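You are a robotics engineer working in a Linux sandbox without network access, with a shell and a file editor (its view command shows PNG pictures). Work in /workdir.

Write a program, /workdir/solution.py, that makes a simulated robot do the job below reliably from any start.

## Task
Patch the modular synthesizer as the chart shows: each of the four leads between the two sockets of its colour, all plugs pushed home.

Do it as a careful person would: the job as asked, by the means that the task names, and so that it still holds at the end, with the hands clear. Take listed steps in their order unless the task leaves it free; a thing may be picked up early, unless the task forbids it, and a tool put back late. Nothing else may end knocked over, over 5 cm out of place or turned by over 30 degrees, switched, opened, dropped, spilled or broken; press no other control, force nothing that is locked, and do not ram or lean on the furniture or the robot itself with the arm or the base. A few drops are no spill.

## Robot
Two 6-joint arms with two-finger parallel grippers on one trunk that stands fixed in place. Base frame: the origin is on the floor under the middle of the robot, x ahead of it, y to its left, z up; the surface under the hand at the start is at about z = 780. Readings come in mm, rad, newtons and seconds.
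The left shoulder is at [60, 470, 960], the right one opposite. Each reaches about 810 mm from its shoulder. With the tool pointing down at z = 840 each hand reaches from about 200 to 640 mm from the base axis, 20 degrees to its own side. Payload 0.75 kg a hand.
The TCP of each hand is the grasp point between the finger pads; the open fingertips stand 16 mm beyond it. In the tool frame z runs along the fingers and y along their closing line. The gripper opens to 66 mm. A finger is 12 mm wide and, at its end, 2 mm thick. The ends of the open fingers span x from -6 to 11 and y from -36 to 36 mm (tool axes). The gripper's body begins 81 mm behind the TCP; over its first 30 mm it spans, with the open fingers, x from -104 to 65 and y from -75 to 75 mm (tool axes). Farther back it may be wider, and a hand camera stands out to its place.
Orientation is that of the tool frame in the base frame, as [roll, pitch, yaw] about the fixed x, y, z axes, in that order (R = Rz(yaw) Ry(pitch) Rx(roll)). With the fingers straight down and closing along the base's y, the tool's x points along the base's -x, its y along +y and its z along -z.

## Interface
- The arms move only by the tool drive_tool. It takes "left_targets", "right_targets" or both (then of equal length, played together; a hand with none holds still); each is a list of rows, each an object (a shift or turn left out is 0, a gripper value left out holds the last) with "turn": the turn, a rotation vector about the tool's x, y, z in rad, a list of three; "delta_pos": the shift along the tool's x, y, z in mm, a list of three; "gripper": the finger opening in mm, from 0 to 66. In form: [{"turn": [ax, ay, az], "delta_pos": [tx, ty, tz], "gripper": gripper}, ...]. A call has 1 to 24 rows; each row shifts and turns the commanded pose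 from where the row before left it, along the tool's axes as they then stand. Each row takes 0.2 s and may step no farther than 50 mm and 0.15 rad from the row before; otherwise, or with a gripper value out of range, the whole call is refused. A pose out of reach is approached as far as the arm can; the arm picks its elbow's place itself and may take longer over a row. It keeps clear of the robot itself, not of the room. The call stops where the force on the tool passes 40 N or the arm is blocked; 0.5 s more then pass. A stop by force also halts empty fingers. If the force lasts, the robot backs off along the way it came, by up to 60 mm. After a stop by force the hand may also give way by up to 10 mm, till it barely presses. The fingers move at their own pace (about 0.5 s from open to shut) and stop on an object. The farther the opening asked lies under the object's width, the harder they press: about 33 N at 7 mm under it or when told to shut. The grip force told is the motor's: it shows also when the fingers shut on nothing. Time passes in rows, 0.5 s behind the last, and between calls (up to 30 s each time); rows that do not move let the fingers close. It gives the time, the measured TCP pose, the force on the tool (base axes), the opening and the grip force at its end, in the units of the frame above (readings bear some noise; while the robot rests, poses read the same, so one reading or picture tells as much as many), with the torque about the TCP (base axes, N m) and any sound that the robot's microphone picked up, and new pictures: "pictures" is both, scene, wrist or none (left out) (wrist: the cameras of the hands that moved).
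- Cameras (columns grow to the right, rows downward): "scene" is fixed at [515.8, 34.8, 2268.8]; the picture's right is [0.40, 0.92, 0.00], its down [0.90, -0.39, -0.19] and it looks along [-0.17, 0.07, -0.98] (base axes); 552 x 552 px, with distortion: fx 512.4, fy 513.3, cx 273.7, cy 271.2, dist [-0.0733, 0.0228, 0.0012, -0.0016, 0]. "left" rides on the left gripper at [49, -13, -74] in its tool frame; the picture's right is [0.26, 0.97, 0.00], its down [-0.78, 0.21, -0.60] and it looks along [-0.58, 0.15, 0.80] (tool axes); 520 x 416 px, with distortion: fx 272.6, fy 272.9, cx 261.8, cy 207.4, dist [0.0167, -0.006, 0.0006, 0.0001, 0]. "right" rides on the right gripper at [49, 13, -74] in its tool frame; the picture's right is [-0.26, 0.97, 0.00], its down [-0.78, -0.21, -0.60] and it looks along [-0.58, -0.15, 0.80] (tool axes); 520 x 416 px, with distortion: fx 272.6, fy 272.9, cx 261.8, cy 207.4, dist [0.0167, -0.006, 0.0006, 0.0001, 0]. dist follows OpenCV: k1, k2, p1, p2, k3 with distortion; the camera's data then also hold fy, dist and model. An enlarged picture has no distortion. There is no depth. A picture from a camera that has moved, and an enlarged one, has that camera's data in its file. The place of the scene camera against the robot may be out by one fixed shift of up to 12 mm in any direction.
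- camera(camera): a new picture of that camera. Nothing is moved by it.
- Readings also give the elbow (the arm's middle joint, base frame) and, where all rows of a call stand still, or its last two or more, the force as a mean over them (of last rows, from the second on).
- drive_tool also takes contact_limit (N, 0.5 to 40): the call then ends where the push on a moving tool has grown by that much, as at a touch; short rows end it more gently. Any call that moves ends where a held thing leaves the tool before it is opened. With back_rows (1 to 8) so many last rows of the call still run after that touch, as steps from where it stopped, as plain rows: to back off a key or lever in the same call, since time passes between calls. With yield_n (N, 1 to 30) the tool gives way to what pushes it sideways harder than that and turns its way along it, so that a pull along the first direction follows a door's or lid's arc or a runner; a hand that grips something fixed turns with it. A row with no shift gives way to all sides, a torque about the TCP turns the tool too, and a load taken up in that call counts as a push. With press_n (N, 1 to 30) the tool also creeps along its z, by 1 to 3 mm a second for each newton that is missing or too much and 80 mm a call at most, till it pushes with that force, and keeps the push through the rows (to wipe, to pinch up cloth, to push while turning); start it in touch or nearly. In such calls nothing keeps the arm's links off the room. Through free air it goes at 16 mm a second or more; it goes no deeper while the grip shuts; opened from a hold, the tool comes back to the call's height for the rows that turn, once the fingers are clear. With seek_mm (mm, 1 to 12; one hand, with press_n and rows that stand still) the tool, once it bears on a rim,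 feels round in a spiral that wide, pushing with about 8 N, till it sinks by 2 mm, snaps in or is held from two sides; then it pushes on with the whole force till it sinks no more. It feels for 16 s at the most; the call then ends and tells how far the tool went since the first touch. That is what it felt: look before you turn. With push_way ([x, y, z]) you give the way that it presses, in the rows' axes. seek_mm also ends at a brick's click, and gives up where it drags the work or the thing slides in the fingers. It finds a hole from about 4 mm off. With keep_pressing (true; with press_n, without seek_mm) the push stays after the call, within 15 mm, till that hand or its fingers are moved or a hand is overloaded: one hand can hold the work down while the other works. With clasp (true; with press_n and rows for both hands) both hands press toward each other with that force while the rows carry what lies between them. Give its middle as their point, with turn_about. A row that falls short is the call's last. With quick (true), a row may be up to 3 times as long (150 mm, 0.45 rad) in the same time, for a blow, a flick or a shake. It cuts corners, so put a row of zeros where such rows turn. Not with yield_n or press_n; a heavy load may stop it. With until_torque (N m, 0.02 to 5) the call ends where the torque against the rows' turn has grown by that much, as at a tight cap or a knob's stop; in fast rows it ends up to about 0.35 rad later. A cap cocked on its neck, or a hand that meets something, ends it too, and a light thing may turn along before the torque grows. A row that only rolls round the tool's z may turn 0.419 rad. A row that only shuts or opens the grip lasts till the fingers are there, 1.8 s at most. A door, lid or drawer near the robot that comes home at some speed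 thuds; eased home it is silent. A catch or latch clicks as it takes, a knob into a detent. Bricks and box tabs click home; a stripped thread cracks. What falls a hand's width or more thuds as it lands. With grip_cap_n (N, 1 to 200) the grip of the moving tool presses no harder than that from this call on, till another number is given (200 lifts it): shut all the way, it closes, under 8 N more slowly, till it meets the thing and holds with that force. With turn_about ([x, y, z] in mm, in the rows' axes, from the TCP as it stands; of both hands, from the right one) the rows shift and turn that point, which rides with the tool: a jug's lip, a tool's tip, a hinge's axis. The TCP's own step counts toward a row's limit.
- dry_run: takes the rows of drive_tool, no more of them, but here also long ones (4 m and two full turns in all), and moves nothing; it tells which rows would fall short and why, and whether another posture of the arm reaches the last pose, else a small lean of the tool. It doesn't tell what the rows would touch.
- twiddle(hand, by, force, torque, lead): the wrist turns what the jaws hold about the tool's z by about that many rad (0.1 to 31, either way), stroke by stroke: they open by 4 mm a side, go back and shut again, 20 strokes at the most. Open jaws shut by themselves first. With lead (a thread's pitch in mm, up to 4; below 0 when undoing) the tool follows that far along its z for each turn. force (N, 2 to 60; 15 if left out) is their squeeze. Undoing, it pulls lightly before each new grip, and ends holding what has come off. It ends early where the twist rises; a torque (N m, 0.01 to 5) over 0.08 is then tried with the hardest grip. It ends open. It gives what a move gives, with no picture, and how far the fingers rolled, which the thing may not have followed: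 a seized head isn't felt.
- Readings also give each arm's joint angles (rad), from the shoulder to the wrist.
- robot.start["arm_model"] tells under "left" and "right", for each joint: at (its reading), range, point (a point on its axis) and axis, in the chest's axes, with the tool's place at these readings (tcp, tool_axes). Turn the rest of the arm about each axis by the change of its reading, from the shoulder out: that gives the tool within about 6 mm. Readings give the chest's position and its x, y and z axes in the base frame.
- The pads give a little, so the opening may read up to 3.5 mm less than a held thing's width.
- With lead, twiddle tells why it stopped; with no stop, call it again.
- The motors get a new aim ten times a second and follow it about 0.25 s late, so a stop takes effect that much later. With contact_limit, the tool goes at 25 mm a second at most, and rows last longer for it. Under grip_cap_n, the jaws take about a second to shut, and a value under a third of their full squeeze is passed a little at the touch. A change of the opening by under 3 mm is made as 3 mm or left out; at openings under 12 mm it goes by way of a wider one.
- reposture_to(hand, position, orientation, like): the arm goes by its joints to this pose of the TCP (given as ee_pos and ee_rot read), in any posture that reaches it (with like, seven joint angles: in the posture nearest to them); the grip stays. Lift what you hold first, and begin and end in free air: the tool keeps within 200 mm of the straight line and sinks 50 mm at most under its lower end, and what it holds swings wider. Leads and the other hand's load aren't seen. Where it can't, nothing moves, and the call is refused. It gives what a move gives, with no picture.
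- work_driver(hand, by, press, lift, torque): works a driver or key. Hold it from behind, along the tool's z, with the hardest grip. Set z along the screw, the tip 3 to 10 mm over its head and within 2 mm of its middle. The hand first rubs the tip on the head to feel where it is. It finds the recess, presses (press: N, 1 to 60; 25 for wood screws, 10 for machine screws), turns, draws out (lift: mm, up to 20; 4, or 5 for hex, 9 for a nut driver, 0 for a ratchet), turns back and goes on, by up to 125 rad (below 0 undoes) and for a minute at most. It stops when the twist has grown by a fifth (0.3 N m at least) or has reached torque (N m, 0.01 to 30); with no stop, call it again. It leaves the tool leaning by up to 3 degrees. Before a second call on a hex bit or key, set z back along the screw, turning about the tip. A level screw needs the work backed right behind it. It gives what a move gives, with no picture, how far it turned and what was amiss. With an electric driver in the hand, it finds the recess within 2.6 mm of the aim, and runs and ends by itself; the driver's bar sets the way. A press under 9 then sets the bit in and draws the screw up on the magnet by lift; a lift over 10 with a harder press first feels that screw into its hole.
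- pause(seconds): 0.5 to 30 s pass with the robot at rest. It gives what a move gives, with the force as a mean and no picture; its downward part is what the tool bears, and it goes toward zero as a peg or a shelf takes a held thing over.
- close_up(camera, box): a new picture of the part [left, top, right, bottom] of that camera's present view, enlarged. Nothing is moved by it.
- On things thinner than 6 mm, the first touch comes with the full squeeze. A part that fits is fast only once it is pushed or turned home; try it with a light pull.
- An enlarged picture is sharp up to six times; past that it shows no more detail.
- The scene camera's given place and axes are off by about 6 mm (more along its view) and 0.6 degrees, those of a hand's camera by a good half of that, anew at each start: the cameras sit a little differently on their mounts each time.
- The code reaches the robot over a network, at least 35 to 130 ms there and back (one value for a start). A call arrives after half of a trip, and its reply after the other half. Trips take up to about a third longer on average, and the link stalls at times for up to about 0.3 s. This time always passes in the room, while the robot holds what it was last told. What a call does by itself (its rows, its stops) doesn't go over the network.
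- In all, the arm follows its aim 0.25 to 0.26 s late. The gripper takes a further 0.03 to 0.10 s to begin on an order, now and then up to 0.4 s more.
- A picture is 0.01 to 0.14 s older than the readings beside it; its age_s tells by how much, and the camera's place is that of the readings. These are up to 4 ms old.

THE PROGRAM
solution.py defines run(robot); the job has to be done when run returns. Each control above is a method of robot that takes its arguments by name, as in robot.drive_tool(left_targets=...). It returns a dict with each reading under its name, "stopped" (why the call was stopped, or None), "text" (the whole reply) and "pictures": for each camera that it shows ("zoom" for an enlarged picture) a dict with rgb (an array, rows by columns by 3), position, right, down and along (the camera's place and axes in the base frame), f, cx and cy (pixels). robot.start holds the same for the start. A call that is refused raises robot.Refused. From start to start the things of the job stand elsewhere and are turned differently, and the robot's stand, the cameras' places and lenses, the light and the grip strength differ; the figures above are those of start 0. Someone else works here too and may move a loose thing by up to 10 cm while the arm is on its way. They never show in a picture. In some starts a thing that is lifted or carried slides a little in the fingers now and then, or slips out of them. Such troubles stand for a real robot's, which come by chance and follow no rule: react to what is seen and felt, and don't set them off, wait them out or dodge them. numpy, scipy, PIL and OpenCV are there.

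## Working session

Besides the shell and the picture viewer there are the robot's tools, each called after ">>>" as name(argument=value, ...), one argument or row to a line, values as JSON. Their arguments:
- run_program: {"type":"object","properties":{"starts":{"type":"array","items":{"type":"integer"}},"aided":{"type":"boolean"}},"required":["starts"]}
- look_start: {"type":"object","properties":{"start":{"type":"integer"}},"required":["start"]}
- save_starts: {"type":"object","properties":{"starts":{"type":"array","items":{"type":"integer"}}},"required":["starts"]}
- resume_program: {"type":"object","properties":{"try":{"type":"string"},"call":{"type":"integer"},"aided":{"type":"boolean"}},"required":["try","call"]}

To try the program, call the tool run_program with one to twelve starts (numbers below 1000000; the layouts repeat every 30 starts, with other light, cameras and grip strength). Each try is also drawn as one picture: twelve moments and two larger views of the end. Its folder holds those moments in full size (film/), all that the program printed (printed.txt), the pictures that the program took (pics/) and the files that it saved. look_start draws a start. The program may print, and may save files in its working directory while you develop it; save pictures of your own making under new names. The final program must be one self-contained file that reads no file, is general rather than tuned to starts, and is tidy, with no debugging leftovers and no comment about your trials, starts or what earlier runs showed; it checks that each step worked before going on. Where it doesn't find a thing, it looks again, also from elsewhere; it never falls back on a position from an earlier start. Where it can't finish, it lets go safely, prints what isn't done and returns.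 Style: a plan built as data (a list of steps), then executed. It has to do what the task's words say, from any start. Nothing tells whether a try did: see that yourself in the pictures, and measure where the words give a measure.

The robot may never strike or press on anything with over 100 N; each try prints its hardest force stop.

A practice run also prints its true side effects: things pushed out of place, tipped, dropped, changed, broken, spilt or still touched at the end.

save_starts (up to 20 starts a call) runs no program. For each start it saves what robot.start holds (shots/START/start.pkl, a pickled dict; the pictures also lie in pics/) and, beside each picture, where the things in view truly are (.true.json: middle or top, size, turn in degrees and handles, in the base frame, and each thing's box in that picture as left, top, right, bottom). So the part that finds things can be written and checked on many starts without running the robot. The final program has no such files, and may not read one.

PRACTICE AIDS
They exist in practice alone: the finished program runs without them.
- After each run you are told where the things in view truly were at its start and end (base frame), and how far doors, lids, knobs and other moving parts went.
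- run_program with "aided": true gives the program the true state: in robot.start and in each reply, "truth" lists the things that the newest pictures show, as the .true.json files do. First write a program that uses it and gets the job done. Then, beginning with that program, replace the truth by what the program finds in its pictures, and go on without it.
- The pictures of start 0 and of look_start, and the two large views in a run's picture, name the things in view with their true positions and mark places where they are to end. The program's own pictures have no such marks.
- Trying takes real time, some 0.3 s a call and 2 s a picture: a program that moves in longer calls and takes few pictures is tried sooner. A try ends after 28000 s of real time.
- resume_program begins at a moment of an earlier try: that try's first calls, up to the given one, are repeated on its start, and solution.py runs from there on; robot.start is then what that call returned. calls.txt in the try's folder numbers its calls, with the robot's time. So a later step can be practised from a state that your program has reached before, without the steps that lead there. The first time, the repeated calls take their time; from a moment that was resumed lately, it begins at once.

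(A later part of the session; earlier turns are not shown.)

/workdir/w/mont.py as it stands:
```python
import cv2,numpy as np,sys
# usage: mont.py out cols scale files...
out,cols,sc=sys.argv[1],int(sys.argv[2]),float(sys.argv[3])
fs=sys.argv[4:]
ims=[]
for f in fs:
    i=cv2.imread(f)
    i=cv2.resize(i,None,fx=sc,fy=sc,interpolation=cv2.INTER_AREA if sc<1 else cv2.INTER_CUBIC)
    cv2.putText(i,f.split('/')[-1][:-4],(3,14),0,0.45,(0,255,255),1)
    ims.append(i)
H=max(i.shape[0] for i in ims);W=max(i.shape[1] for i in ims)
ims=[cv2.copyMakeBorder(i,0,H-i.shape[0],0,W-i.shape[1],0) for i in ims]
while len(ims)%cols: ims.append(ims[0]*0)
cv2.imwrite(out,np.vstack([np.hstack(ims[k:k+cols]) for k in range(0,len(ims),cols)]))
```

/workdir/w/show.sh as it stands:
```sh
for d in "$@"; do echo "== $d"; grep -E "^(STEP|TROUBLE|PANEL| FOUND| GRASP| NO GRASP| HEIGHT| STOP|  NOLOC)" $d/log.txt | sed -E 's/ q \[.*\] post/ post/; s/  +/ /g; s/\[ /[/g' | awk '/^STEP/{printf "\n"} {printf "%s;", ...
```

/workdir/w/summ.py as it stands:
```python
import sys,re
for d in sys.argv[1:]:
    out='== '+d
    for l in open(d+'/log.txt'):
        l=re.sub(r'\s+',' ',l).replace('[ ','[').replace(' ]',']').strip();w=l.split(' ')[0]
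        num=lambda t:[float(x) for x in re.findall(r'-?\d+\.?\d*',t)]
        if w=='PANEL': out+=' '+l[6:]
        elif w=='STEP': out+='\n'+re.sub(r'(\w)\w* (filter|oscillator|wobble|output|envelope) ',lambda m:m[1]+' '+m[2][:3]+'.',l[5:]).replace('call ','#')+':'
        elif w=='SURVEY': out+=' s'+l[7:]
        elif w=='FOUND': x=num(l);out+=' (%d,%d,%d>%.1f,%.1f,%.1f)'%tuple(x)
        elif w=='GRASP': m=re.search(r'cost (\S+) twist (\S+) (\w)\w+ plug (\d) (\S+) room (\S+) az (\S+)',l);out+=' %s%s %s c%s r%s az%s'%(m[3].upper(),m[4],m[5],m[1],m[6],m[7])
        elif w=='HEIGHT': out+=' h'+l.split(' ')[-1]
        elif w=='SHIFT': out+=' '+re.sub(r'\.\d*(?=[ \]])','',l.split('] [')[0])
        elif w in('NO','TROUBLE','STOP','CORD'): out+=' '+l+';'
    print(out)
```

>>> run_program(
  starts=[1,3,4,6,7,8,10,11],
)

```text
start 1: the program ran to its end; ended at 1179 s after 704 calls; force stops 0; side effects: none; picture: runs/033_start1/film.png
truly, at the start (base frame, mm): red patch lead middle [382.0, 431.0, 783.0]; red patch plug middle [334.0, 344.0, 785.0], turned -175.0 degrees; red patch plug middle [376.0, 332.0, 785.0], turned -178.0 degrees; green patch lead middle [517.0, 417.0, 783.0]; green patch plug middle [459.0, 337.0, 785.0], turned 174.0 degrees; green patch plug middle [499.0, 320.0, 785.0], turned 168.0 degrees; yellow patch lead middle [337.0, -271.0, 783.0]; yellow patch plug middle [294.0, -182.0, 785.0], turned -159.0 degrees; yellow patch plug middle [337.0, -172.0, 785.0], turned -156.0 degrees; blue patch lead middle [490.0, -241.0, 783.0]; blue patch plug middle [438.0, -156.0, 785.0], turned -152.0 degrees; blue patch plug middle [480.0, -142.0, 785.0], turned -142.0 degrees; output knob middle [440.0, -41.0, 838.0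], turned to -0.0 degrees (shut -135.0, open 135.0); wobble knob middle [450.0, 195.0, 838.0], turned to -0.0 degrees (shut -135.0, open 135.0); envelope knob middle [443.0, 18.0, 838.0], turned to -0.0 degrees (shut -135.0, open 135.0); oscillator knob middle [448.0, 136.0, 838.0], turned to -0.0 degrees (shut -135.0, open 135.0)
truly, at the end (base frame, mm): red patch lead middle [423.0, 127.0, 913.0]; red patch plug middle [367.0, 126.0, 842.0], turned 131.0 degrees; red patch plug middle [394.0, 94.0, 842.0], turned 180.0 degrees; green patch lead middle [403.0, 150.0, 930.0]; green patch plug middle [399.0, 212.0, 842.0], turned 127.0 degrees; green patch plug middle [364.0, 95.0, 842.0], turned -167.0 degrees; yellow patch lead middle [413.0, 21.0, 928.0]; yellow patch plug middle [389.0, -24.0, 842.0], turned 50.0 degrees; yellow patch plug middle [378.0, 65.0, 842.0], turned 1.0 degrees; blue patch lead middle [397.0, -33.0, 923.0]; blue patch plug middle [359.0, -51.0, 842.0], turned 1.0 degrees; blue patch plug middle [362.0, 8.0, 842.0], turned -24.0 degrees; wobble knob middle [450.0, 195.0, 838.0], turned to -0.0 degrees (shut -135.0, open 135.0); oscillator knob middle [448.0, 136.0, 838.0], turned to -0.0 degrees (shut -135.0, open 135.0); modular synthesizer middle [405.0, 79.0, 806.0], turned -93.0 degrees; filter knob middle [445.0, 77.0, 838.0], turned to -0.0 degrees (shut -135.0, open 135.0)
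truly, parts that move: output knob turns from -135 (shut) to 135 (open) degrees: -0 at the start, -0 to -0 on the way, -0 at the end; wobble knob turns from -135 (shut) to 135 (open) degrees: -0 at the start, -0 to -0 on the way, -0 at the end; envelope knob turns from -135 (shut) to 135 (open) degrees: -0 at the start, -0 to -0 on the way, -0 at the end; oscillator knob turns from -135 (shut) to 135 (open) degrees: -0 at the start, -0 to -0 on the way, -0 at the end; filter knob turns from -135 (shut) to 135 (open) degrees: -0 at the start, -0 to -0 on the way, -0 at the end; drums channel fader slides from 0 (shut) to 72 (open) mm: 0 at the start, 0 to 0 on the way, 0 at the end; spare channel fader slides from 0 (shut) to 72 (open) mm: 0 at the start, 0 to 0 on the way, 0 at the end; master fader slides from 0 (shut) to 72 (open) mm: 0 at the start, 0 to 0 on the way, 0 at the end
plug_in red oscillator out: stopped in row 5 (left hand): the held thing left the tool; the commanded pose is now the measured one
plug_in blue envelope out: stopped in row 16 (right hand): the held thing left the tool; the commanded pose is now the measured one
plug_in blue output level: the plug is not in the fingers
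All four leads are patched, and all plugs were seen to be home.

start 3: the program ran to its end; ended at 1262 s after 832 calls; force stops 0; side effects: none; picture: runs/033_start3/film.png
truly, at the start (base frame, mm): red patch lead middle [430.0, 213.0, 783.0]; red patch plug middle [426.0, 114.0, 785.0], turned -149.0 degrees; red patch plug middle [469.0, 123.0, 785.0], turned -152.0 degrees; green patch lead middle [531.0, 231.0, 783.0]; green patch plug middle [504.0, 136.0, 785.0], turned -166.0 degrees; green patch plug middle [548.0, 134.0, 785.0], turned -171.0 degrees; yellow patch lead middle [372.0, -464.0, 782.0]; yellow patch plug middle [409.0, -373.0, 785.0], turned -180.0 degrees; yellow patch plug middle [445.0, -398.0, 785.0], turned -41.0 degrees; blue patch lead middle [562.0, -465.0, 783.0]; blue patch plug middle [507.0, -383.0, 785.0], turned -149.0 degrees; blue patch plug middle [548.0, -367.0, 785.0], turned -140.0 degrees; wobble knob middle [541.0, -24.0, 838.0], turned to -0.0 degrees (shut -135.0, open 135.0); output knob middle [521.0, -259.0, 838.0], turned to -0.0 degrees (shut -135.0, open 135.0); oscillator knob middle [536.0, -82.0, 838.0], turned to -0.0 degrees (shut -135.0, open 135.0); envelope knob middle [526.0, -200.0, 838.0], turned to -0.0 degrees (shut -135.0, open 135.0)
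truly, at the end (base frame, mm): red patch lead middle [509.0, -92.0, 914.0]; red patch plug middle [481.0, -123.0, 842.0], turned 107.0 degrees; green patch lead middle [511.0, -79.0, 910.0]; yellow patch lead middle [481.0, -194.0, 933.0]; yellow patch plug middle [470.0, -240.0, 842.0], turned 51.0 degrees; yellow patch plug middle [463.0, -150.0, 842.0], turned -12.0 degrees; blue patch lead middle [449.0, -250.0, 932.0]; blue patch plug middle [440.0, -266.0, 842.0], turned -135.0 degrees; blue patch plug middle [445.0, -207.0, 842.0], turned -44.0 degrees
truly, parts that move: wobble knob turns from -135 (shut) to 135 (open) degrees: -0 at the start, -0 to -0 on the way, -0 at the end; output knob turns from -135 (shut) to 135 (open) degrees: -0 at the start, -0 to -0 on the way, -0 at the end; oscillator knob turns from -135 (shut) to 135 (open) degrees: -0 at the start, -0 to -0 on the way, -0 at the end; envelope knob turns from -135 (shut) to 135 (open) degrees: -0 at the start, -0 to -0 on the way, -0 at the end; filter knob turns from -135 (shut) to 135 (open) degrees: -0 at the start, -0 to -0 on the way, -0 at the end; step four button slides from 0 (shut) to 3 (open) mm: -0 at the start, -0 to -0 on the way, -0 at the end; step three button slides from 0 (shut) to 3 (open) mm: -0 at the start, -0 to -0 on the way, -0 at the end; step one button slides from 0 (shut) to 3 (open) mm: -0 at the start, -0 to -0 on the way, -0 at the end
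plug_in yellow filter out: the plug sits badly in the fingers
plug_in blue output level: the plug is not in the fingers
All four leads are patched, and all plugs were seen to be home.

start 4: the program ran to its end; ended at 1216 s after 760 calls; force stops 0; side effects: none; picture: runs/033_start4/film.png
truly, at the start (base frame, mm): red patch lead middle [260.0, 381.0, 783.0]; red patch plug middle [273.0, 283.0, 785.0], turned -139.0 degrees; red patch plug middle [314.0, 299.0, 785.0], turned -142.0 degrees; green patch lead middle [425.0, 415.0, 783.0]; green patch plug middle [399.0, 319.0, 785.0], turned -166.0 degrees; green patch plug middle [443.0, 317.0, 785.0], turned -171.0 degrees; yellow patch lead middle [331.0, -294.0, 783.0]; yellow patch plug middle [305.0, -198.0, 785.0], turned -163.0 degrees; yellow patch plug middle [349.0, -197.0, 785.0], turned -150.0 degrees; blue patch lead middle [426.0, -270.0, 783.0]; blue patch plug middle [412.0, -172.0, 785.0], turned -175.0 degrees; blue patch plug middle [456.0, -175.0, 785.0], turned -166.0 degrees; output knob middle [395.0, -56.0, 838.0], turned to -0.0 degrees (shut -135.0, open 135.0); envelope knob middle [399.0, 3.0, 838.0], turned to -0.0 degrees (shut -135.0, open 135.0); filter knob middle [404.0, 62.0, 838.0], turned to -0.0 degrees (shut -135.0, open 135.0); modular synthesizer middle [364.0, 65.0, 806.0], turned -94.0 degrees
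truly, at the end (base frame, mm): red patch lead middle [314.0, 49.0, 869.0]; red patch plug middle [327.0, 113.0, 842.0], turned 101.0 degrees; red patch plug middle [353.0, 79.0, 842.0], turned -148.0 degrees; green patch lead middle [377.0, 130.0, 920.0]; green patch plug middle [362.0, 197.0, 842.0], turned 107.0 degrees; green patch plug middle [323.0, 82.0, 842.0], turned -147.0 degrees; yellow patch lead middle [373.0, 8.0, 926.0]; yellow patch plug middle [344.0, -38.0, 842.0], turned 65.0 degrees; yellow patch plug middle [336.0, 52.0, 842.0], turned 0.0 degrees; blue patch lead middle [285.0, -32.0, 924.0]; blue patch plug middle [314.0, -64.0, 842.0], turned -146.0 degrees; blue patch plug middle [318.0, -5.0, 842.0], turned -29.0 degrees; wobble knob middle [413.0, 179.0, 838.0], turned to 0.0 degrees (shut -135.0, open 135.0); oscillator knob middle [408.0, 120.0, 838.0], turned to 0.0 degrees (shut -135.0, open 135.0); modular synthesizer middle [364.0, 65.0, 806.0], turned -94.0 degrees; output knob middle [395.0, -56.0, 838.0], turned to 0.0 degrees (shut -135.0, open 135.0)
truly, parts that move: output knob turns from -135 (shut) to 135 (open) degrees: -0 at the start, -0 to -0 on the way, 0 at the end; envelope knob turns from -135 (shut) to 135 (open) degrees: -0 at the start, -0 to -0 on the way, 0 at the end; filter knob turns from -135 (shut) to 135 (open) degrees: -0 at the start, -0 to -0 on the way, 0 at the end; wobble knob turns from -135 (shut) to 135 (open) degrees: -0 at the start, -0 to -0 on the way, 0 at the end; oscillator knob turns from -135 (shut) to 135 (open) degrees: -0 at the start, -0 to -0 on the way, 0 at the end; drums channel fader slides from 0 (shut) to 72 (open) mm: 0 at the start, 0 to 0 on the way, 0 at the end; tape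 channel fader slides from 0 (shut) to 72 (open) mm: 0 at the start, 0 to 0 on the way, 0 at the end; step one button slides from 0 (shut) to 3 (open) mm: -0 at the start, -0 to -0 on the way, -0 at the end
plug_in blue output level: the plug is not in the fingers
plug_in blue output level: the plug is not in the fingers
plug_in blue output level: stopped in row 3 (right hand): the held thing left the tool; the commanded pose is now the measured one
All four leads are patched, and all plugs were seen to be home.

start 6: the program ran to its end; ended at 1140 s after 693 calls; force stops 0; side effects: none; picture: runs/033_start6/film.png
truly, at the start (base frame, mm): red patch lead middle [422.0, 244.0, 784.0]; red patch plug middle [394.0, 151.0, 785.0], turned 176.0 degrees; red patch plug middle [436.0, 145.0, 785.0], turned 179.0 degrees; green patch lead middle [484.0, 254.0, 783.0]; green patch plug middle [493.0, 156.0, 785.0], turned -153.0 degrees; green patch plug middle [534.0, 168.0, 785.0], turned -162.0 degrees; yellow patch lead middle [463.0, -389.0, 783.0]; yellow patch plug middle [405.0, -309.0, 785.0], turned -149.0 degrees; yellow patch plug middle [446.0, -292.0, 785.0], turned -147.0 degrees; blue patch lead middle [548.0, -412.0, 783.0]; blue patch plug middle [501.0, -325.0, 785.0], turned -154.0 degrees; blue patch plug middle [543.0, -313.0, 785.0], turned -145.0 degrees; wobble knob middle [525.0, 46.0, 838.0], turned to -0.0 degrees (shut -135.0, open 135.0); oscillator knob middle [527.0, -13.0, 838.0], turned to -0.0 degrees (shut -135.0, open 135.0); modular synthesizer middle [488.0, -73.0, 806.0], turned -89.0 degrees; filter knob middle [528.0, -72.0, 838.0], turned to -0.0 degrees (shut -135.0, open 135.0)
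truly, at the end (base frame, mm): red patch lead middle [440.0, -90.0, 860.0]; red patch plug middle [447.0, -29.0, 842.0], turned 126.0 degrees; red patch plug middle [476.0, -59.0, 842.0], turned 168.0 degrees; green patch lead middle [479.0, -4.0, 931.0]; green patch plug middle [446.0, -60.0, 842.0], turned 170.0 degrees; yellow patch lead middle [485.0, -130.0, 932.0]; yellow patch plug middle [479.0, -177.0, 842.0], turned 45.0 degrees; blue patch lead middle [425.0, -200.0, 873.0]; blue patch plug middle [452.0, -206.0, 842.0], turned 70.0 degrees; blue patch plug middle [450.0, -147.0, 843.0], turned -37.0 degrees
truly, parts that move: wobble knob turns from -135 (shut) to 135 (open) degrees: -0 at the start, -0 to -0 on the way, -0 at the end; oscillator knob turns from -135 (shut) to 135 (open) degrees: -0 at the start, -0 to -0 on the way, -0 at the end; filter knob turns from -135 (shut) to 135 (open) degrees: -0 at the start, -0 to -0 on the way, -0 at the end; output knob turns from -135 (shut) to 135 (open) degrees: -0 at the start, -0 to -0 on the way, -0 at the end; envelope knob turns from -135 (shut) to 135 (open) degrees: -0 at the start, -0 to -0 on the way, -0 at the end; step five button slides from 0 (shut) to 3 (open) mm: -0 at the start, -0 to -0 on the way, -0 at the end; step four button slides from 0 (shut) to 3 (open) mm: -0 at the start, -0 to -0 on the way, -0 at the end; tape channel fader slides from 0 (shut) to 72 (open) mm: 0 at the start, 0 to 0 on the way, 0 at the end
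plug_in blue output level: the plug is not in the fingers
plug_in blue output level: stopped in row 17 (right hand): the held thing left the tool; the commanded pose is now the measured one
All four leads are patched, and all plugs were seen to be home.

start 7: the program ran to its end; ended at 1279 s after 796 calls; force stops 0; side effects: none; picture: runs/033_start7/film.png
truly, at the start (base frame, mm): red patch lead middle [256.0, 209.0, 783.0]; red patch plug middle [247.0, 111.0, 785.0], turned -152.0 degrees; red patch plug middle [290.0, 117.0, 785.0], turned -155.0 degrees; green patch lead middle [400.0, 184.0, 783.0]; green patch plug middle [365.0, 91.0, 785.0], turned -171.0 degrees; green patch plug middle [409.0, 85.0, 785.0], turned -176.0 degrees; yellow patch lead middle [316.0, -459.0, 783.0]; yellow patch plug middle [272.0, -371.0, 785.0], turned -158.0 degrees; yellow patch plug middle [315.0, -360.0, 785.0], turned -156.0 degrees; blue patch lead middle [390.0, -435.0, 783.0]; blue patch plug middle [366.0, -339.0, 785.0], turned -169.0 degrees; blue patch plug middle [410.0, -338.0, 785.0], turned -160.0 degrees; wobble knob middle [388.0, -6.0, 838.0], turned to -0.0 degrees (shut -135.0, open 135.0); oscillator knob middle [392.0, -65.0, 838.0], turned to -0.0 degrees (shut -135.0, open 135.0); filter knob middle [396.0, -123.0, 838.0], turned to -0.0 degrees (shut -135.0, open 135.0); modular synthesizer middle [356.0, -126.0, 806.0], turned -86.0 degrees
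truly, at the end (base frame, mm): red patch lead middle [292.0, -134.0, 864.0]; red patch plug middle [313.0, -84.0, 842.0], turned 114.0 degrees; red patch plug middle [343.0, -113.0, 842.0], turned 144.0 degrees; green patch lead middle [350.0, -59.0, 928.0]; green patch plug middle [335.0, 5.0, 842.0], turned 116.0 degrees; green patch plug middle [313.0, -115.0, 842.0], turned 153.0 degrees; yellow patch lead middle [309.0, -168.0, 862.0]; yellow patch plug middle [352.0, -231.0, 842.0], turned 42.0 degrees; yellow patch plug middle [330.0, -143.0, 842.0], turned -35.0 degrees; blue patch lead middle [301.0, -236.0, 930.0]; blue patch plug middle [326.0, -261.0, 842.0], turned -116.0 degrees; blue patch plug middle [321.0, -202.0, 842.0], turned -36.0 degrees; envelope knob middle [400.0, -182.0, 838.0], turned to 0.0 degrees (shut -135.0, open 135.0); output knob middle [404.0, -241.0, 838.0], turned to 0.0 degrees (shut -135.0, open 135.0); modular synthesizer middle [356.0, -126.0, 806.0], turned -86.0 degrees; filter knob middle [396.0, -123.0, 838.0], turned to 0.0 degrees (shut -135.0, open 135.0)
truly, parts that move: wobble knob turns from -135 (shut) to 135 (open) degrees: -0 at the start, -0 to -0 on the way, 0 at the end; oscillator knob turns from -135 (shut) to 135 (open) degrees: -0 at the start, -0 to -0 on the way, 0 at the end; filter knob turns from -135 (shut) to 135 (open) degrees: -0 at the start, -0 to -0 on the way, 0 at the end; output knob turns from -135 (shut) to 135 (open) degrees: -0 at the start, -0 to -0 on the way, 0 at the end; keys channel fader slides from 0 (shut) to 72 (open) mm: 0 at the start, 0 to 0 on the way, 0 at the end; tape channel fader slides from 0 (shut) to 72 (open) mm: 0 at the start, 0 to 0 on the way, 0 at the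 end; envelope knob turns from -135 (shut) to 135 (open) degrees: -0 at the start, -0 to -0 on the way, 0 at the end; step three button slides from 0 (shut) to 3 (open) mm: -0 at the start, -0 to -0 on the way, -0 at the end
plug_in blue output level: the plug is not in the fingers
plug_in blue output level: the plug is not in the fingers
All four leads are patched, and all plugs were seen to be home.

start 8: the program ran to its end; ended at 5673 s after 2451 calls; force stops 0; side effects: none; picture: runs/033_start8/film.png
truly, at the start (base frame, mm): red patch lead middle [477.0, 245.0, 783.0]; red patch plug middle [445.0, 152.0, 785.0], turned -166.0 degrees; red patch plug middle [489.0, 147.0, 785.0], turned -168.0 degrees; green patch lead middle [627.0, 215.0, 783.0]; green patch plug middle [555.0, 147.0, 785.0], turned 159.0 degrees; green patch plug middle [592.0, 123.0, 785.0], turned -73.0 degrees; yellow patch lead middle [415.0, -427.0, 783.0]; yellow patch plug middle [434.0, -330.0, 785.0], turned 164.0 degrees; yellow patch plug middle [474.0, -348.0, 785.0], turned 175.0 degrees; blue patch lead middle [572.0, -428.0, 783.0]; blue patch plug middle [525.0, -341.0, 785.0], turned -120.0 degrees; blue patch plug middle [567.0, -329.0, 785.0], turned -146.0 degrees; wobble knob middle [577.0, 31.0, 838.0], turned to -0.0 degrees (shut -135.0, open 135.0); oscillator knob middle [573.0, -28.0, 838.0], turned to -0.0 degrees (shut -135.0, open 135.0); output knob middle [563.0, -205.0, 838.0], turned to -0.0 degrees (shut -135.0, open 135.0); modular synthesizer middle [530.0, -84.0, 806.0], turned -93.0 degrees
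truly, at the end (base frame, mm): red patch lead middle [528.0, -46.0, 855.0]; red patch plug middle [493.0, -39.0, 842.0], turned 94.0 degrees; red patch plug middle [519.0, -72.0, 842.0], turned 152.0 degrees; green patch lead middle [455.0, 14.0, 885.0]; green patch plug middle [489.0, -69.0, 845.0], turned -94.0 degrees; yellow patch lead middle [524.0, -140.0, 932.0]; yellow patch plug middle [512.0, -189.0, 842.0], turned 42.0 degrees; yellow patch plug middle [503.0, -100.0, 842.0], turned -21.0 degrees; blue patch lead middle [518.0, -189.0, 925.0]; blue patch plug middle [483.0, -216.0, 842.0], turned 119.0 degrees; blue patch plug middle [486.0, -157.0, 842.0], turned -32.0 degrees
truly, parts that move: wobble knob turns from -135 (shut) to 135 (open) degrees: -0 at the start, -0 to -0 on the way, 0 at the end; oscillator knob turns from -135 (shut) to 135 (open) degrees: -0 at the start, -0.1 to -0 on the way, -0.1 at the end; output knob turns from -135 (shut) to 135 (open) degrees: -0 at the start, -0 to -0 on the way, 0 at the end; envelope knob turns from -135 (shut) to 135 (open) degrees: -0 at the start, -0 to -0 on the way, 0 at the end; filter knob turns from -135 (shut) to 135 (open) degrees: -0 at the start, -0 to -0 on the way, 0 at the end; step five button slides from 0 (shut) to 3 (open) mm: -0 at the start, -0 to -0 on the way, -0 at the end; tape channel fader slides from 0 (shut) to 72 (open) mm: 0 at the start, 0 to 0 on the way, 0 at the end; step one button slides from 0 (shut) to 3 (open) mm: -0 at the start, -0 to -0 on the way, -0 at the end
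plug_in blue output level: the plug is not in the fingers
plug_in green filter sweep: stopped in row 8 (left hand): the held thing left the tool; the commanded pose is now the measured one
plug_in green filter sweep: the pin does not find the socket
plug_in green wobble sine: the green plug cannot be taken as it lies
plug_in green wobble sine: the green plug cannot be taken as it lies
plug_in green wobble sine: the green plug cannot be taken as it lies
plug_in green wobble sine: the green plug cannot be taken as it lies
plug_in green wobble sine: the green plug cannot be taken as it lies
plug_in green wobble sine: the green plug cannot be taken as it lies
plug_in green wobble sine: the green plug cannot be taken as it lies
plug_in green wobble sine: the green plug cannot be taken as it lies
plug_in green wobble sine: the green plug cannot be taken as it lies
Not done: green plug in filter sweep

start 10: the program ran to its end; ended at 1257 s after 752 calls; force stops 0; side effects: none; picture: runs/033_start10/film.png
truly, at the start (base frame, mm): red patch lead middle [374.0, 227.0, 783.0]; red patch plug middle [388.0, 129.0, 785.0], turned -138.0 degrees; red patch plug middle [429.0, 145.0, 785.0], turned -141.0 degrees; green patch lead middle [541.0, 214.0, 783.0]; green patch plug middle [487.0, 131.0, 785.0], turned 176.0 degrees; green patch plug middle [528.0, 116.0, 785.0], turned 171.0 degrees; yellow patch lead middle [356.0, -466.0, 783.0]; yellow patch plug middle [345.0, -368.0, 785.0], turned -178.0 degrees; yellow patch plug middle [388.0, -373.0, 785.0], turned -176.0 degrees; blue patch lead middle [490.0, -434.0, 783.0]; blue patch plug middle [495.0, -336.0, 785.0], turned 174.0 degrees; blue patch plug middle [537.0, -347.0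, 785.0], turned -177.0 degrees; wobble knob middle [463.0, -10.0, 838.0], turned to -0.0 degrees (shut -135.0, open 135.0); oscillator knob middle [461.0, -69.0, 838.0], turned to -0.0 degrees (shut -135.0, open 135.0); filter knob middle [460.0, -128.0, 838.0], turned to -0.0 degrees (shut -135.0, open 135.0); modular synthesizer middle [420.0, -127.0, 806.0], turned -92.0 degrees
truly, at the end (base frame, mm): red patch lead middle [371.0, -142.0, 859.0]; red patch plug middle [381.0, -81.0, 842.0], turned 87.0 degrees; red patch plug middle [408.0, -113.0, 842.0], turned 156.0 degrees; green patch lead middle [418.0, -60.0, 928.0]; green patch plug middle [411.0, 5.0, 842.0], turned 88.0 degrees; green patch plug middle [378.0, -112.0, 842.0], turned 158.0 degrees; yellow patch lead middle [427.0, -188.0, 928.0]; yellow patch plug middle [405.0, -231.0, 842.0], turned 72.0 degrees; yellow patch plug middle [392.0, -141.0, 842.0], turned -79.0 degrees; blue patch lead middle [386.0, -232.0, 935.0]; blue patch plug middle [376.0, -258.0, 842.0], turned -107.0 degrees; blue patch plug middle [378.0, -199.0, 842.0], turned -35.0 degrees; output knob middle [457.0, -246.0, 838.0], turned to 0.0 degrees (shut -135.0, open 135.0); envelope knob middle [458.0, -187.0, 838.0], turned to 0.0 degrees (shut -135.0, open 135.0); modular synthesizer middle [420.0, -127.0, 806.0], turned -92.0 degrees; filter knob middle [460.0, -128.0, 838.0], turned to 0.0 degrees (shut -135.0, open 135.0)
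truly, parts that move: wobble knob turns from -135 (shut) to 135 (open) degrees: -0 at the start, -0 to -0 on the way, 0 at the end; oscillator knob turns from -135 (shut) to 135 (open) degrees: -0 at the start, -0 to -0 on the way, 0 at the end; filter knob turns from -135 (shut) to 135 (open) degrees: -0 at the start, -0 to -0 on the way, 0 at the end; output knob turns from -135 (shut) to 135 (open) degrees: -0 at the start, -0 to -0 on the way, 0 at the end; envelope knob turns from -135 (shut) to 135 (open) degrees: -0 at the start, -0 to -0 on the way, 0 at the end; spare channel fader slides from 0 (shut) to 72 (open) mm: 0 at the start, 0 to 0 on the way, 0 at the end; guitar channel fader slides from 0 (shut) to 72 (open) mm: 0 at the start, 0 to 0 on the way, 0 at the end; keys channel fader slides from 0 (shut) to 72 (open) mm: 0 at the start, 0 to 0 on the way, 0 at the end
All four leads are patched, and all plugs were seen to be home.

start 11: the program ran to its end; ended at 902 s after 565 calls; force stops 0; side effects: none; picture: runs/033_start11/film.png
truly, at the start (base frame, mm): red patch lead middle [441.0, 309.0, 783.0]; red patch plug middle [376.0, 235.0, 785.0], turned 172.0 degrees; red patch plug middle [414.0, 214.0, 785.0], turned 169.0 degrees; green patch lead middle [547.0, 312.0, 783.0]; green patch plug middle [487.0, 233.0, 785.0], turned 172.0 degrees; green patch plug middle [527.0, 215.0, 785.0], turned 167.0 degrees; yellow patch lead middle [418.0, -339.0, 783.0]; yellow patch plug middle [349.0, -268.0, 785.0], turned -140.0 degrees; yellow patch plug middle [387.0, -245.0, 785.0], turned 21.0 degrees; blue patch lead middle [471.0, -397.0, 784.0]; blue patch plug middle [442.0, -302.0, 785.0], turned -92.0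 degrees; blue patch plug middle [488.0, -299.0, 785.0], turned -172.0 degrees; output knob middle [474.0, -148.0, 838.0], turned to -0.0 degrees (shut -135.0, open 135.0); envelope knob middle [484.0, -90.0, 838.0], turned to -0.0 degrees (shut -135.0, open 135.0); wobble knob middle [512.0, 84.0, 838.0], turned to -0.0 degrees (shut -135.0, open 135.0); filter knob middle [493.0, -32.0, 838.0], turned to -0.0 degrees (shut -135.0, open 135.0)
truly, at the end (base frame, mm): red patch lead middle [476.0, 23.0, 912.0]; red patch plug middle [444.0, -10.0, 842.0], turned 179.0 degrees; green patch lead middle [468.0, 40.0, 924.0]; green patch plug middle [463.0, 107.0, 842.0], turned 116.0 degrees; green patch plug middle [414.0, -5.0, 842.0], turned -179.0 degrees; yellow patch lead middle [452.0, -79.0, 929.0]; yellow patch plug middle [425.0, -126.0, 842.0], turned 42.0 degrees; blue patch lead middle [441.0, -134.0, 890.0]; blue patch plug middle [393.0, -150.0, 842.0], turned -173.0 degrees; blue patch plug middle [402.0, -91.0, 842.0], turned -36.0 degrees; output knob middle [474.0, -148.0, 838.0], turned to 0.0 degrees (shut -135.0, open 135.0)
truly, parts that move: output knob turns from -135 (shut) to 135 (open) degrees: -0 at the start, -0 to -0 on the way, 0 at the end; envelope knob turns from -135 (shut) to 135 (open) degrees: -0 at the start, -0 to -0 on the way, 0 at the end; wobble knob turns from -135 (shut) to 135 (open) degrees: -0 at the start, -0 to -0 on the way, 0 at the end; filter knob turns from -135 (shut) to 135 (open) degrees: -0 at the start, -0 to -0 on the way, 0 at the end; oscillator knob turns from -135 (shut) to 135 (open) degrees: -0 at the start, -0 to -0 on the way, 0 at the end; step four button slides from 0 (shut) to 3 (open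) mm: -0 at the start, -0 to -0 on the way, -0 at the end; step five button slides from 0 (shut) to 3 (open) mm: -0 at the start, -0 to -0 on the way, -0 at the end; step three button slides from 0 (shut) to 3 (open) mm: -0 at the start, -0 to -0 on the way, -0 at the end
plug_in blue output level: the plug is not in the fingers
All four leads are patched, and all plugs were seen to be home.
```

```bash
cd /workdir; python w/summ.py runs/033_start{1,3,4,6,7,10,11} | sed -E "s/TROUBLE //g; s/ \['[a-z_]+', '([a-z_]+)'\]/@\1/g; s/stopped in row [0-9]+ \([a-z ]+\): the held thing left the tool; the commanded pose is now the measured one/SLIP/g; s/STOP call [0-9]+ SLIP; //g; s/ s[0-9]+ / /g; s/ r[0-9.]+ az/ az/g" | cut -c1-260
```

```text
== runs/033_start1 [404. 69. 830.] -3 r-61 g63 y-78 b63
y fil.out #42: (256,-56,-44>-1.0,-0.3,-0.0) (267,-98,-44>-1.0,-0.3,-0.0) R0 A52 c2.6 az0 h0.5
y out.in #96: (193,-50,-31>0.5,-0.5,-0.7) R0 A45 c0.5 az96 h0.3
r fil.in #168: (-253,-39,-45>1.0,-0.2,0.0) (-263,-82,-45>1.0,-0.2,0.0) L0 B45 c2.3 az-0 h0.5
r osc.out #222: (-191,-34,-31>-0.5,-0.5,-0.7) L0 A45 c0.5 az-96 SLIP@send;
r osc.out #245: (-172,-24,-27>-0.3,-0.4,-0.8) L0 A45 c0.9 az-108 h0.4
g fil.sweep #301: (-247,84,-45>0.9,-0.3,-0.0) (-262,42,-45>0.9,-0.3,0.0) L1 A60 c15.3 az12 SHIFT c3 b0 L A90 to [-220 -0 -42. (-229,87,-44>1.0,0.1,0.0) (-218,1,-44>1.0,-0.2,0.0) L0 A60 c7.2 az0 SHIFT c6 b0 L B90 to [-250 40 -42. (-225,0,-45>0.9,0.3,0.0) (-248,
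g wob.sine #403: (-176,7,-27>-0.6,-0.1,-0.8) L0 A52 c0.6 az-96 h0.3
b env.out #459: (220,85,-43>-0.9,-0.4,-0.0) (236,44,-43>-0.9,-0.4,-0.0) R0 B60 c9.1 az84 SHIFT c4 b0 R B75 to [250 -0 -42. (220,82,-43>-1.0,0.0,-0.0) (247,-3,-43>-1.0,-0.3,-0.0) R0 B38 c4.0 az-12 SLIP@send;
b env.out #506: (191,8,-44>-0.3,-0.9,0.0) (231,-6,-44>-0.3,-0.9,0.0) R0 B38 c7.4 az-24 SHIFT c5 b0 R B75 to [250 40 -42. (247,-3,-43>-1.0,-0.1,-0.0) (249,39,-43>-1.0,-0.1,0.0) R1 B38 c2.8 az-24 h0.4
b out.level #584: (202,-15,-34>0.7,-0.5,-0.5) R0 A45 c0.7 az96 the plug is not in the fingers@check_grip;
b out.level #611: (238,-94,-41>0.6,-0.8,-0.2) R0 A52 c2.2 az0 h0.3
inspect #669: h0.3 hinf hinf h0.4 h0.5 h0.5 hinf h0.3 h0.2 h0.3 h0.5
== runs/033_start3 [492. -137. 830.] -3 r-66 g11 y-44 b57
g fil.sweep #41: (-275,-10,-45>1.0,0.1,-0.0) (-277,33,-45>1.0,0.1,-0.0) L1 B45 c8.6 az-72 SHIFT c3 b0 L B75 to [-220 -40 -42. (-221,-41,-44>1.0,0.3,-0.0) (-268,38,-44>0.8,0.6,0.0) L1 B45 c7.2 az-72 SHIFT c2 b0 L B60 to [-220 -0 -42. (-219,0,-44>1.0,0.1,0.0) (-
g wob.sine #141: (-173,-43,-27>-0.4,-0.4,-0.8) L0 A60 c2.2 az-96 h0.2
r fil.in #200: (-247,-87,-45>1.0,0.3,0.0) (-260,-45,-45>1.0,0.3,-0.0) L1 B45 c9.2 az-72 SHIFT c3 b0 L B75 to [-220 -40 -42. (-243,-87,-45>1.0,-0.0,0.0) (-219,-39,-45>1.0,-0.1,0.0) L1 A52 c7.4 az-72 SHIFT c3 b0 L B75 to [-220 -40 -42. (-239,-89,-45>1.0,-0.2,0.0
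r osc.out #301: (-183,-42,-31>-0.4,-0.6,-0.7) L0 A52 c3.1 az-72 h0.4
y fil.out #359: (265,-24,-45>-0.9,0.5,-0.0) (243,-62,-45>-0.9,0.5,0.0) R0 B52 c12.9 az144 SHIFT c1 b0 R B90 to [220 -0 -42. (220,0,-44>-1.0,-0.1,-0.0) (235,-60,-44>-1.0,-0.1,-0.0) R0 A45 c4.0 az0 the plug sits badly in the fingers@over;
y fil.out #526: (201,-70,-45>-1.0,-0.1,0.0) (221,-1,-43>-1.0,-0.2,-0.1) R1 A45 c2.2 az0 h0.4
y out.in #593: (173,-71,-31>0.1,-0.7,-0.7) R0 A52 c0.8 az96 h0.4
b env.out #656: (225,77,-44>-0.9,-0.4,-0.0) (244,37,-44>-0.9,-0.4,0.0) R0 A45 c5.9 az-36 h0.1
b out.level #714: (204,-6,-37>0.5,0.8,-0.4) R0 A52 c1.3 az96 the plug is not in the fingers@check_grip;
b out.level #736: (203,-1,-41>0.6,0.8,-0.3) R0 A70 c3.9 az96 h0.5
inspect #795: hinf h-0.1 h0.1 hinf h2.8 h0.5 h0.5 h0.3 h0.3 h0.3 h0.5
== runs/033_start4 [367. 56. 830.] -3 r-88 g37 y-15 b88
r fil.in #42: (-212,-107,-46>0.9,0.4,0.0) (-231,-68,-45>0.9,0.4,0.0) L1 A52 c3.2 az36 h0.5
r osc.out #105: (-180,-81,-33>-0.3,-0.8,-0.6) L0 A45 c0.6 az-96 h0.5
y fil.out #160: (263,5,-44>-1.0,-0.1,-0.0) (269,-38,-44>-1.0,-0.1,-0.0) R0 A52 c1.8 az0 h0.8
y out.in #220: (195,-18,-30>0.6,-0.4,-0.7) R0 A45 c0.5 az108 h0.4
g fil.sweep #274: (-260,59,-44>1.0,0.0,0.0) (-258,15,-44>1.0,0.0,-0.0) L0 A52 c4.0 az36 h0.5
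g wob.sine #425: (-207,-7,-32>-0.7,-0.2,-0.6) L0 A45 c0.4 az-108 h0.5
b env.out #480: (234,65,-44>-1.0,0.0,-0.0) (234,109,-44>-1.0,0.0,-0.0) R1 A60 c5.7 az-24 h0.6
b out.level #542: (192,30,-41>0.3,0.9,-0.3) R0 A60 c2.5 az120 the plug is not in the fingers@check_grip;
b out.level #570: (188,42,-41>0.4,0.9,-0.3) R0 A52 c4.5 az96 the plug is not in the fingers@check_grip;
b out.level #599: (181,62,-41>0.3,0.9,-0.2) NO GRASP; SHIFT c4 b0 R A75 to [253 0 -30. (252,0,-41>0.8,0.6,-0.2) R0 A52 c2.5 az108 SLIP@send;
b out.level #643: (248,2,-42>0.8,0.6,-0.1) R0 B60 c2.7 az120 SHIFT c0 b0 R B75 to [221 0 -35.2 (223,1,-41>0.6,0.8,-0.2) R0 A60 c2.3 az84 h0.4
inspect #723: h0.3 h0.4 h0.2 h0.3 hinf h0.2 hinf h0.6 hinf h0.6 h0.4
== runs/033_start6 [475. -74. 830.] 0 r-67 g30 y-67 b27
r fil.in #43: (-228,-88,-46>1.0,-0.1,0.0) (-221,-46,-45>1.0,-0.1,0.0) L1 A52 c2.9 az-12 h0.3
r osc.out #100: (-183,-55,-31>-0.3,-0.6,-0.7) L0 A45 c0.5 az-84 h0.3
y fil.out #155: (235,-88,-45>-0.9,-0.4,0.0) (219,-47,-44>-0.9,-0.4,-0.0) R1 A52 c1.0 az-36 h0.3
y out.in #215: (191,-66,-32>0.5,-0.6,-0.6) R0 A45 c0.5 az84 h0.3
b env.out #272: (254,6,-44>-1.0,-0.2,-0.0) (243,48,-44>-1.0,-0.2,-0.0) R1 B60 c4.4 az-36 h0.3
b out.level #334: (207,-28,-36>0.6,0.6,-0.5) R0 A52 c0.6 az108 the plug is not in the fingers@check_grip;
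b out.level #363: (209,-22,-41>0.7,0.6,-0.3) R0 A60 c2.3 az108 SLIP@send;
b out.level #390: (104,-78,2>-0.1,1.0,-0.0) R0 B52 c2.2 az120 SHIFT c1 b0 R B75 to [251 0 -35.2 (205,-15,-43>0.8,0.5,-0.0) R0 A70 c9.5 az108 SHIFT c2 b0 R B90 to [221 0 -35.2 (204,-5,-43>0.9,0.5,-0.0) NO GRASP; SHIFT c1 b0 R A90 to [221 0 -35.2 (208,-5,-43>0.9
g fil.sweep #536: (-230,9,-45>1.0,0.2,-0.0) (-241,51,-45>1.0,0.3,0.0) L1 B45 c3.1 az-12 h4.6 h0.4
g wob.sine #610: (-176,1,-27>-0.5,-0.2,-0.8) L0 A52 c0.7 az-96 h0.9
inspect #662: h0.2 hinf h0.5 h0.1 h-0.0 h0.4 h0.7 h1.0 h0.5
== runs/033_start7 [364. -119. 830.] 3 r-71 g45 y-79 b15
y fil.out #43: (239,-100,-44>-1.0,-0.2,0.0) (232,-57,-44>-1.0,-0.2,-0.0) R1 A52 c1.2 az-36 h0.5
y out.in #102: (191,-66,-33>0.5,-0.6,-0.7) R0 A45 c0.5 az84 h0.6
r fil.in #166: (-246,-92,-44>1.0,0.1,0.0) (-249,-48,-44>1.0,0.1,-0.0) L1 B45 c3.3 az-36 h0.1
r osc.out #226: (-185,-40,-30>-0.4,-0.6,-0.7) L0 A45 c0.5 az-96 h0.3
b env.out #278: (217,38,-44>-1.0,0.1,-0.0) (215,-5,-44>-1.0,0.1,-0.0) R0 A52 c1.2 az-36 h0.2
b out.level #342: NO GRASP; SHIFT NONE CORD 350.0 [177. -26. -52.]; SHIFT c1 b44 R B75 to [198 -5 6.1 (216,-13,-38>0.6,0.7,-0.4) R0 A52 c0.9 az132 the plug is not in the fingers@check_grip;
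b out.level #392: (215,-10,-41>0.7,0.7,-0.3) R0 A45 c2.5 az84 the plug is not in the fingers@check_grip;
b out.level #417: (218,2,-42>0.7,0.7,-0.2) R0 A60 c2.7 az120 SHIFT c1 b0 R B75 to [251 0 -35.2 (247,-1,-42>0.7,0.6,-0.2) R0 B60 c2.8 az108 h1.1
g fil.sweep #498: (-209,67,-44>1.0,-0.2,0.0) (-218,24,-44>1.0,-0.2,-0.0) L0 A52 c5.8 az-24 h2.1 h1.9
g wob.sine #593: (-186,18,-26>-0.6,-0.2,-0.8) L0 A45 c0.4 az-108 h0.8
inspect #654: h4.5 h-0.1 hinf h2.1 hinf h0.3 h0.3 h0.2 h0.3 h2.7 hinf h0.6 h2.1 hinf hinf h2.0 hinf h2.2 h0.1 h2.2 h6.1 h2.6
reseat g fil.sweep: (-14,-42,15>0.0,0.0,-1.0) R0 A52 c0.3 az12 h0.1
inspect #764: h0.5 h-0.1 hinf h0.0 h-0.2 h0.4 hinf h0.4 h0.7 h0.4
== runs/033_start10 [410. -145. 830.] -3 r-20 g81 y-48 b100
y fil.out #44: (247,-25,-44>-1.0,0.1,-0.0) (244,-69,-43>-1.0,0.1,-0.0) R0 B38 c4.1 az-84 h0.1
y out.in #102: (201,-68,-35>0.6,-0.7,-0.5) R0 A45 c0.7 az84 h0.3
r fil.in #161: (-257,-39,-44>0.9,0.4,-0.0) (-274,0,-44>0.9,0.4,-0.0) L1 B45 c4.7 az-24 h0.4
r osc.out #216: (-190,-25,-31>-0.5,-0.5,-0.7) L0 A45 c0.5 az-96 h0.4
g fil.sweep #273: (-262,60,-45>0.9,-0.3,-0.0) (-248,102,-45>0.9,-0.3,-0.0) NO GRASP; SHIFT c6 b0 L B75 to [-220 -40 -42. (-239,100,-44>0.9,0.5,-0.0) (-218,-36,-45>0.9,-0.3,0.0) L1 B38 c11.9 az-24 SHIFT c5 b0 L B75 to [-250 -0 -42. (-243,97,-44>0.9,0.3,-0.0) (-
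g wob.sine #385: (-191,-14,-29>-0.6,-0.3,-0.8) L0 A45 c0.5 az-96 h0.3
b env.out #439: (208,80,-44>-1.0,0.2,-0.0) (219,123,-44>-1.0,0.2,-0.0) R1 A45 c3.1 az-36 h0.3
b out.level #495: (170,45,-41>0.1,0.9,-0.3) NO GRASP; SHIFT NONE CORD 345.0 [173. 57. -49.]; SHIFT c3 b104 R B75 to [167 -18 24.4 (173,-37,-30>0.2,0.7,-0.7) NO GRASP; SHIFT NONE CORD 345.0 [177. -28. -50.]; SHIFT c2 b59 R B90 to [204 -10 0.9 (244,-12,-40>0.8,0
inspect #718: h0.4 h0.1 hinf hinf h-0.0 h0.3 hinf h-0.1 h0.4 h0.3 h0.6
== runs/033_start11 [475. -21. 830.] -9 r-96 g14 y-45 b56
r fil.in #43: (-246,-117,-45>0.9,-0.3,-0.0) (-232,-76,-45>0.9,-0.3,-0.0) L1 A52 c1.6 az-0 h0.2
r osc.out #101: (-187,-65,-32>-0.4,-0.7,-0.6) L0 A45 c0.5 az-96 h0.4
y fil.out #157: (228,-29,-45>-0.8,-0.7,-0.0) (257,-62,-45>-0.8,-0.6,0.0) R0 A52 c1.7 az-24 h0.5
y out.in #221: (197,-36,-33>0.6,-0.5,-0.7) R0 A45 c0.5 az84 h0.3
g fil.sweep #279: (-251,35,-44>1.0,-0.3,-0.0) (-263,-7,-44>1.0,-0.2,-0.0) L0 B60 c5.0 az-0 h0.4
g wob.sine #335: (-191,-5,-29>-0.6,-0.2,-0.8) L0 A45 c0.4 az-108 h0.4
b env.out #391: (266,78,-44>-1.0,-0.2,-0.0) (275,36,-45>-1.0,-0.3,-0.0) R0 B38 c1.5 az-36 h0.4
b out.level #448: (225,16,-37>0.9,-0.2,-0.5) R0 A45 c0.7 az96 the plug is not in the fingers@check_grip;
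b out.level #478: (275,-28,-42>0.9,-0.4,-0.2) R0 B45 c2.4 az144 h0.3
inspect #534: h0.1 h0.2 h8.3 hinf h-0.2 h0.3 h0.3 h0.3 h0.3 h0.4
```

```bash
cd /workdir; for s in 11 1 6 3; do awk '/STEP blue output level/{f=1} f&&/GRASP/{g=1} g{print} g&&/TROUBLE/{exit}' runs/033_start$s/log.txt | sed -E 's/ +/ /g' | cut -c1-190; done
```

```text
 GRASP 3.9s cost 0.7 twist -11 right plug 0 A45 room 1.5 az 96 q [ 0.55 0.79 1.26 -0.02 1.49 -0.85] [ 0.47 0.34 1.93 1.03 0.85 -1.95] post 0.90 340
 fit 81 follow_plug blue [225.2 13.8 -36.8] [ 0.87 -0.22 -0.44] moved [-2.38 0.69 0.59] 0.7 deg [0.18]
 fit 82 follow_plug blue [242.9 3.4 -38.9] [ 0.85 -0.34 -0.39] moved [ 0.36 -0.64 -0.23] 1.6 deg [1.]
 edge F1 miss [ 0.83 -0.18 0.79] z 788.7 rot [2.2 1.24 1.36] F [ 0.4 -1.2 1.2] 
 fit 83 follow_plug blue [242.7 3. -38.8] [ 0.85 -0.35 -0.39] moved [-0.37 0.17 0.11] 0.4 deg [0.]
 fit 84 follow_plug blue [268.2 -17.2 -35. ] [ 0.72 -0.44 -0.53] moved [ 0.18 -1.16 -0.25] 0.8 deg [0.95]
 edge F1 miss [ 6.88 2.98 -1.4 ] z 790.7 rot [-30.83 13.47 27.05] F [ 3.8 1.8 -1.7] 
 edge F1 miss [1.84 0.87 0.01] z 792.1 rot [-6.78 3.95 3.54] F [ 3.5 2.2 -1.6] 
 edge F1 miss [ 0.46 1.13 -0.59] z 791.5 rot [-4.05 2.92 0.43] F [ 2.5 2.1 -1.1] 
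 fit 85 follow_plug blue [268.1 -22.8 -33.6] [ 0.71 -0.47 -0.52] moved [-5.52 1.02 1.38] 2.1 deg [0.37]
 fit 86 follow_plug blue [277.7 -26.7 -33.3] [ 0.68 -0.43 -0.6 ] moved [-0.5 -0.12 -0.01] 0.1 deg [0.86]
 edge F1 miss [ 3.35 2.65 -0.06] z 793.9 rot [-15.08 6.41 1.57] F [ 2.9 1.9 -1.6] 
 edge F1 miss [1.12 1.51 1.03] z 795.0 rot [0.92 2.54 4.04] F [ 3.4 1.8 -1.3] 
 edge F1 miss [0.04 0.85 0.83] z 794.8 rot [2.81 1.82 3.94] F [ 2.8 1.5 -1.8] 
 fit 87 follow_plug blue [278.4 -27.2 -33.5] [ 0.68 -0.43 -0.59] moved [-0.58 -0.61 -0.25] 0.5 deg [0.73]
 TROUBLE the plug is not in the fingers ['grip', 'check_grip']
 GRASP 4.8s cost 0.7 twist -20 right plug 0 A45 room 2.7 az 96 q [ 0.69 0.87 1.12 0.29 1.53 -0.51] [ 0.7 0.43 1.78 1.03 0.77 -1.67] post 0.90 340
 fit 103 follow_plug blue [201.9 -18.6 -33.9] [ 0.62 -0.59 -0.52] moved [-2.89 0.58 0.75] 3.6 deg [0.43]
 fit 104 follow_plug blue [211.1 -25.2 -34.7] [ 0.56 -0.63 -0.54] moved [-0.66 -1.8 -0.25] 1.0 deg [1.]
 edge F1 miss [ 0.17 -0.86 -0.64] z 791.9 rot [-0.44 3.23 -3.97] F [0.7 0.8 1.2] 
 fit 105 follow_plug blue [212.1 -23.7 -35.4] [ 0.57 -0.61 -0.55] moved [ 1.43 -1.07 -0.65] 1.6 deg [0.]
 fit 106 follow_plug blue [224.7 -48.4 -35.1] [ 0.49 -0.7 -0.52] moved [ 0.12 -1.02 -0.22] 0.6 deg [0.99]
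 edge F1 miss [ 4.81 2.04 -1.93] z 790.3 rot [-5.37 -6.39 13.75] F [ 3.4 2.3 -1.8] 
 edge F1 miss [ 0.22 0.85 -0.69] z 791.5 rot [ 0.42 -4.48 -1.39] F [ 3.7 3.8 -0.9] 
 fit 107 follow_plug blue [225.3 -47.8 -35.5] [ 0.5 -0.69 -0.53] moved [ 0.65 -0.59 -0.36] 0.8 deg [0.]
 fit 108 follow_plug blue [232.8 -71.1 -37.6] [ 0.56 -0.71 -0.43] moved [ 0.49 -0.99 -0.06] 1.4 deg [1.]
 edge F1 miss [ 4.63 3.27 -1.52] z 788.1 rot [ 21.24 -19.3 -10.57] F [-0.6 -0.5 0.8] 
 edge F1 miss [ 1.62 1.28 -1.35] z 788.2 rot [ 5.56 -6.93 -3.89] F [-3.2 -2.1 0.8] 
 edge F1 miss [ 0.2 0.31 -0.86] z 788.7 rot [ 0.18 -2.42 -0.07] F [ 2.6 2.3 -1.7] 
 fit 109 follow_plug blue [232.8 -71.1 -37.6] [ 0.56 -0.71 -0.43] moved [0. 0. 0.] 0.0 deg [0.]
 fit 110 follow_plug blue [239.3 -93.8 -40.4] [ 0.59 -0.74 -0.33] moved [ 1.46 0.26 -0.01] 0.8 deg [1.]
 TROUBLE the plug is not in the fingers ['grip', 'check_grip']
 GRASP 4.0s cost 0.6 twist 10 right plug 0 A52 room 2.1 az 108 q [ 0.5 0.45 1.85 -0.2 0.68 -1.63] [ 0.24 0.58 1.58 0.93 1.31 -2.05] post 0.76 340
 fit 60 follow_plug blue [207.3 -28.3 -35.8] [ 0.6 0.64 -0.48] moved [0.45 0.42 0.19] 0.2 deg [0.96]
 edge F1 miss [-2.15 -0.05 -0.37] z 790.6 rot [ 1.97 4.22 -2.17] F [0.3 0.3 1.3] 
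 edge F1 miss [-1.49 -1.36 -2.11] z 788.8 rot [-3.1 3.04 -8.5 ] F [-2.7 -1.5 1.4] 
 edge F1 miss [-0.93 -0.42 -0.37] z 790.6 rot [ 2.46 2.25 -10.86] F [ 1.8 0.8 -2. ] 
 fit 61 follow_plug blue [208.7 -25.2 -36.2] [ 0.59 0.66 -0.47] moved [ 3.18 -1.45 -0.43] 1.8 deg [0.72]
 edge F1 miss [-3.31 -1.23 -2.81] z 787.7 rot [ 7.5 7.71 -17.59] F [0.2 0.2 1.6] 
 edge F1 miss [-1.54 -1.02 -1.79] z 788.7 rot [ 3.22 1.88 -12.29] F [-1.1 -0.7 1.2] 
 edge F1 miss [-1.31 -0.28 -1.57] z 788.9 rot [ 5.31 2.16 -7.14] F [ 0.5 0.1 -0.3] 
 edge F1 miss [-1.75 -0.48 -1.58] z 788.9 rot [ 4.88 4.32 -7.43] F [ 0.2 -0.3 -0.7] 
 fit 62 follow_plug blue [208.7 -25.2 -36.2] [ 0.58 0.67 -0.47] moved [-0.08 0. -0. ] 0.6 deg [0.72]
 TROUBLE the plug is not in the fingers ['grip', 'check_grip']
 GRASP 4.2s cost 1.3 twist 26 right plug 0 A52 room 1.3 az 96 q [ 0.4 0.37 2.01 -0.3 0.5 -1.76] [ 0.11 0.39 1.94 1.03 1.08 -2.18] post 0.73 340
 fit 148 follow_plug blue [203.7 -5.6 -37.7] [ 0.53 0.73 -0.44] moved [0.45 0.7 0.24] 2.0 deg [0.99]
 edge F1 miss [-0.71 -0.44 0.91] z 789.8 rot [2.92 0.96 2.19] F [ 0.9 -0.4 0.9] 
 fit 149 follow_plug blue [203.1 -4.9 -37.5] [ 0.52 0.74 -0.43] moved [0.71 0.6 0.21] 0.5 deg [0.63]
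 fit 150 follow_plug blue [203.6 -4.9 -36.1] [ 0.48 0.72 -0.49] moved [-0.21 0.12 -0.09] 1.9 deg [0.62]
 TROUBLE the plug is not in the fingers ['grip', 'check_grip']
```

```bash
cd /workdir; sed -n '352,358p' runs/033_start6/calls.txt | cut -c1-250; python w/mont.py w/m0.png 6 1 runs/033_start6/fits/06[012].png runs/033_start3/fits/1{48,49,50}.png runs/033_start11/fits/08[1-6].png; ls runs/033_start6/pics | sed -n '1,3p'; ls runs/033_start6/pics | wc -l
```

```text
352 571.7 s close_up
353 572.5 s drive_tool
354 573.3 s drive_tool
355 574.1 s drive_tool
356 574.9 s drive_tool
357 575.0 s close_up
358 576.8 s drive_tool
000_left.json
000_left.png
000_right.json
488
```

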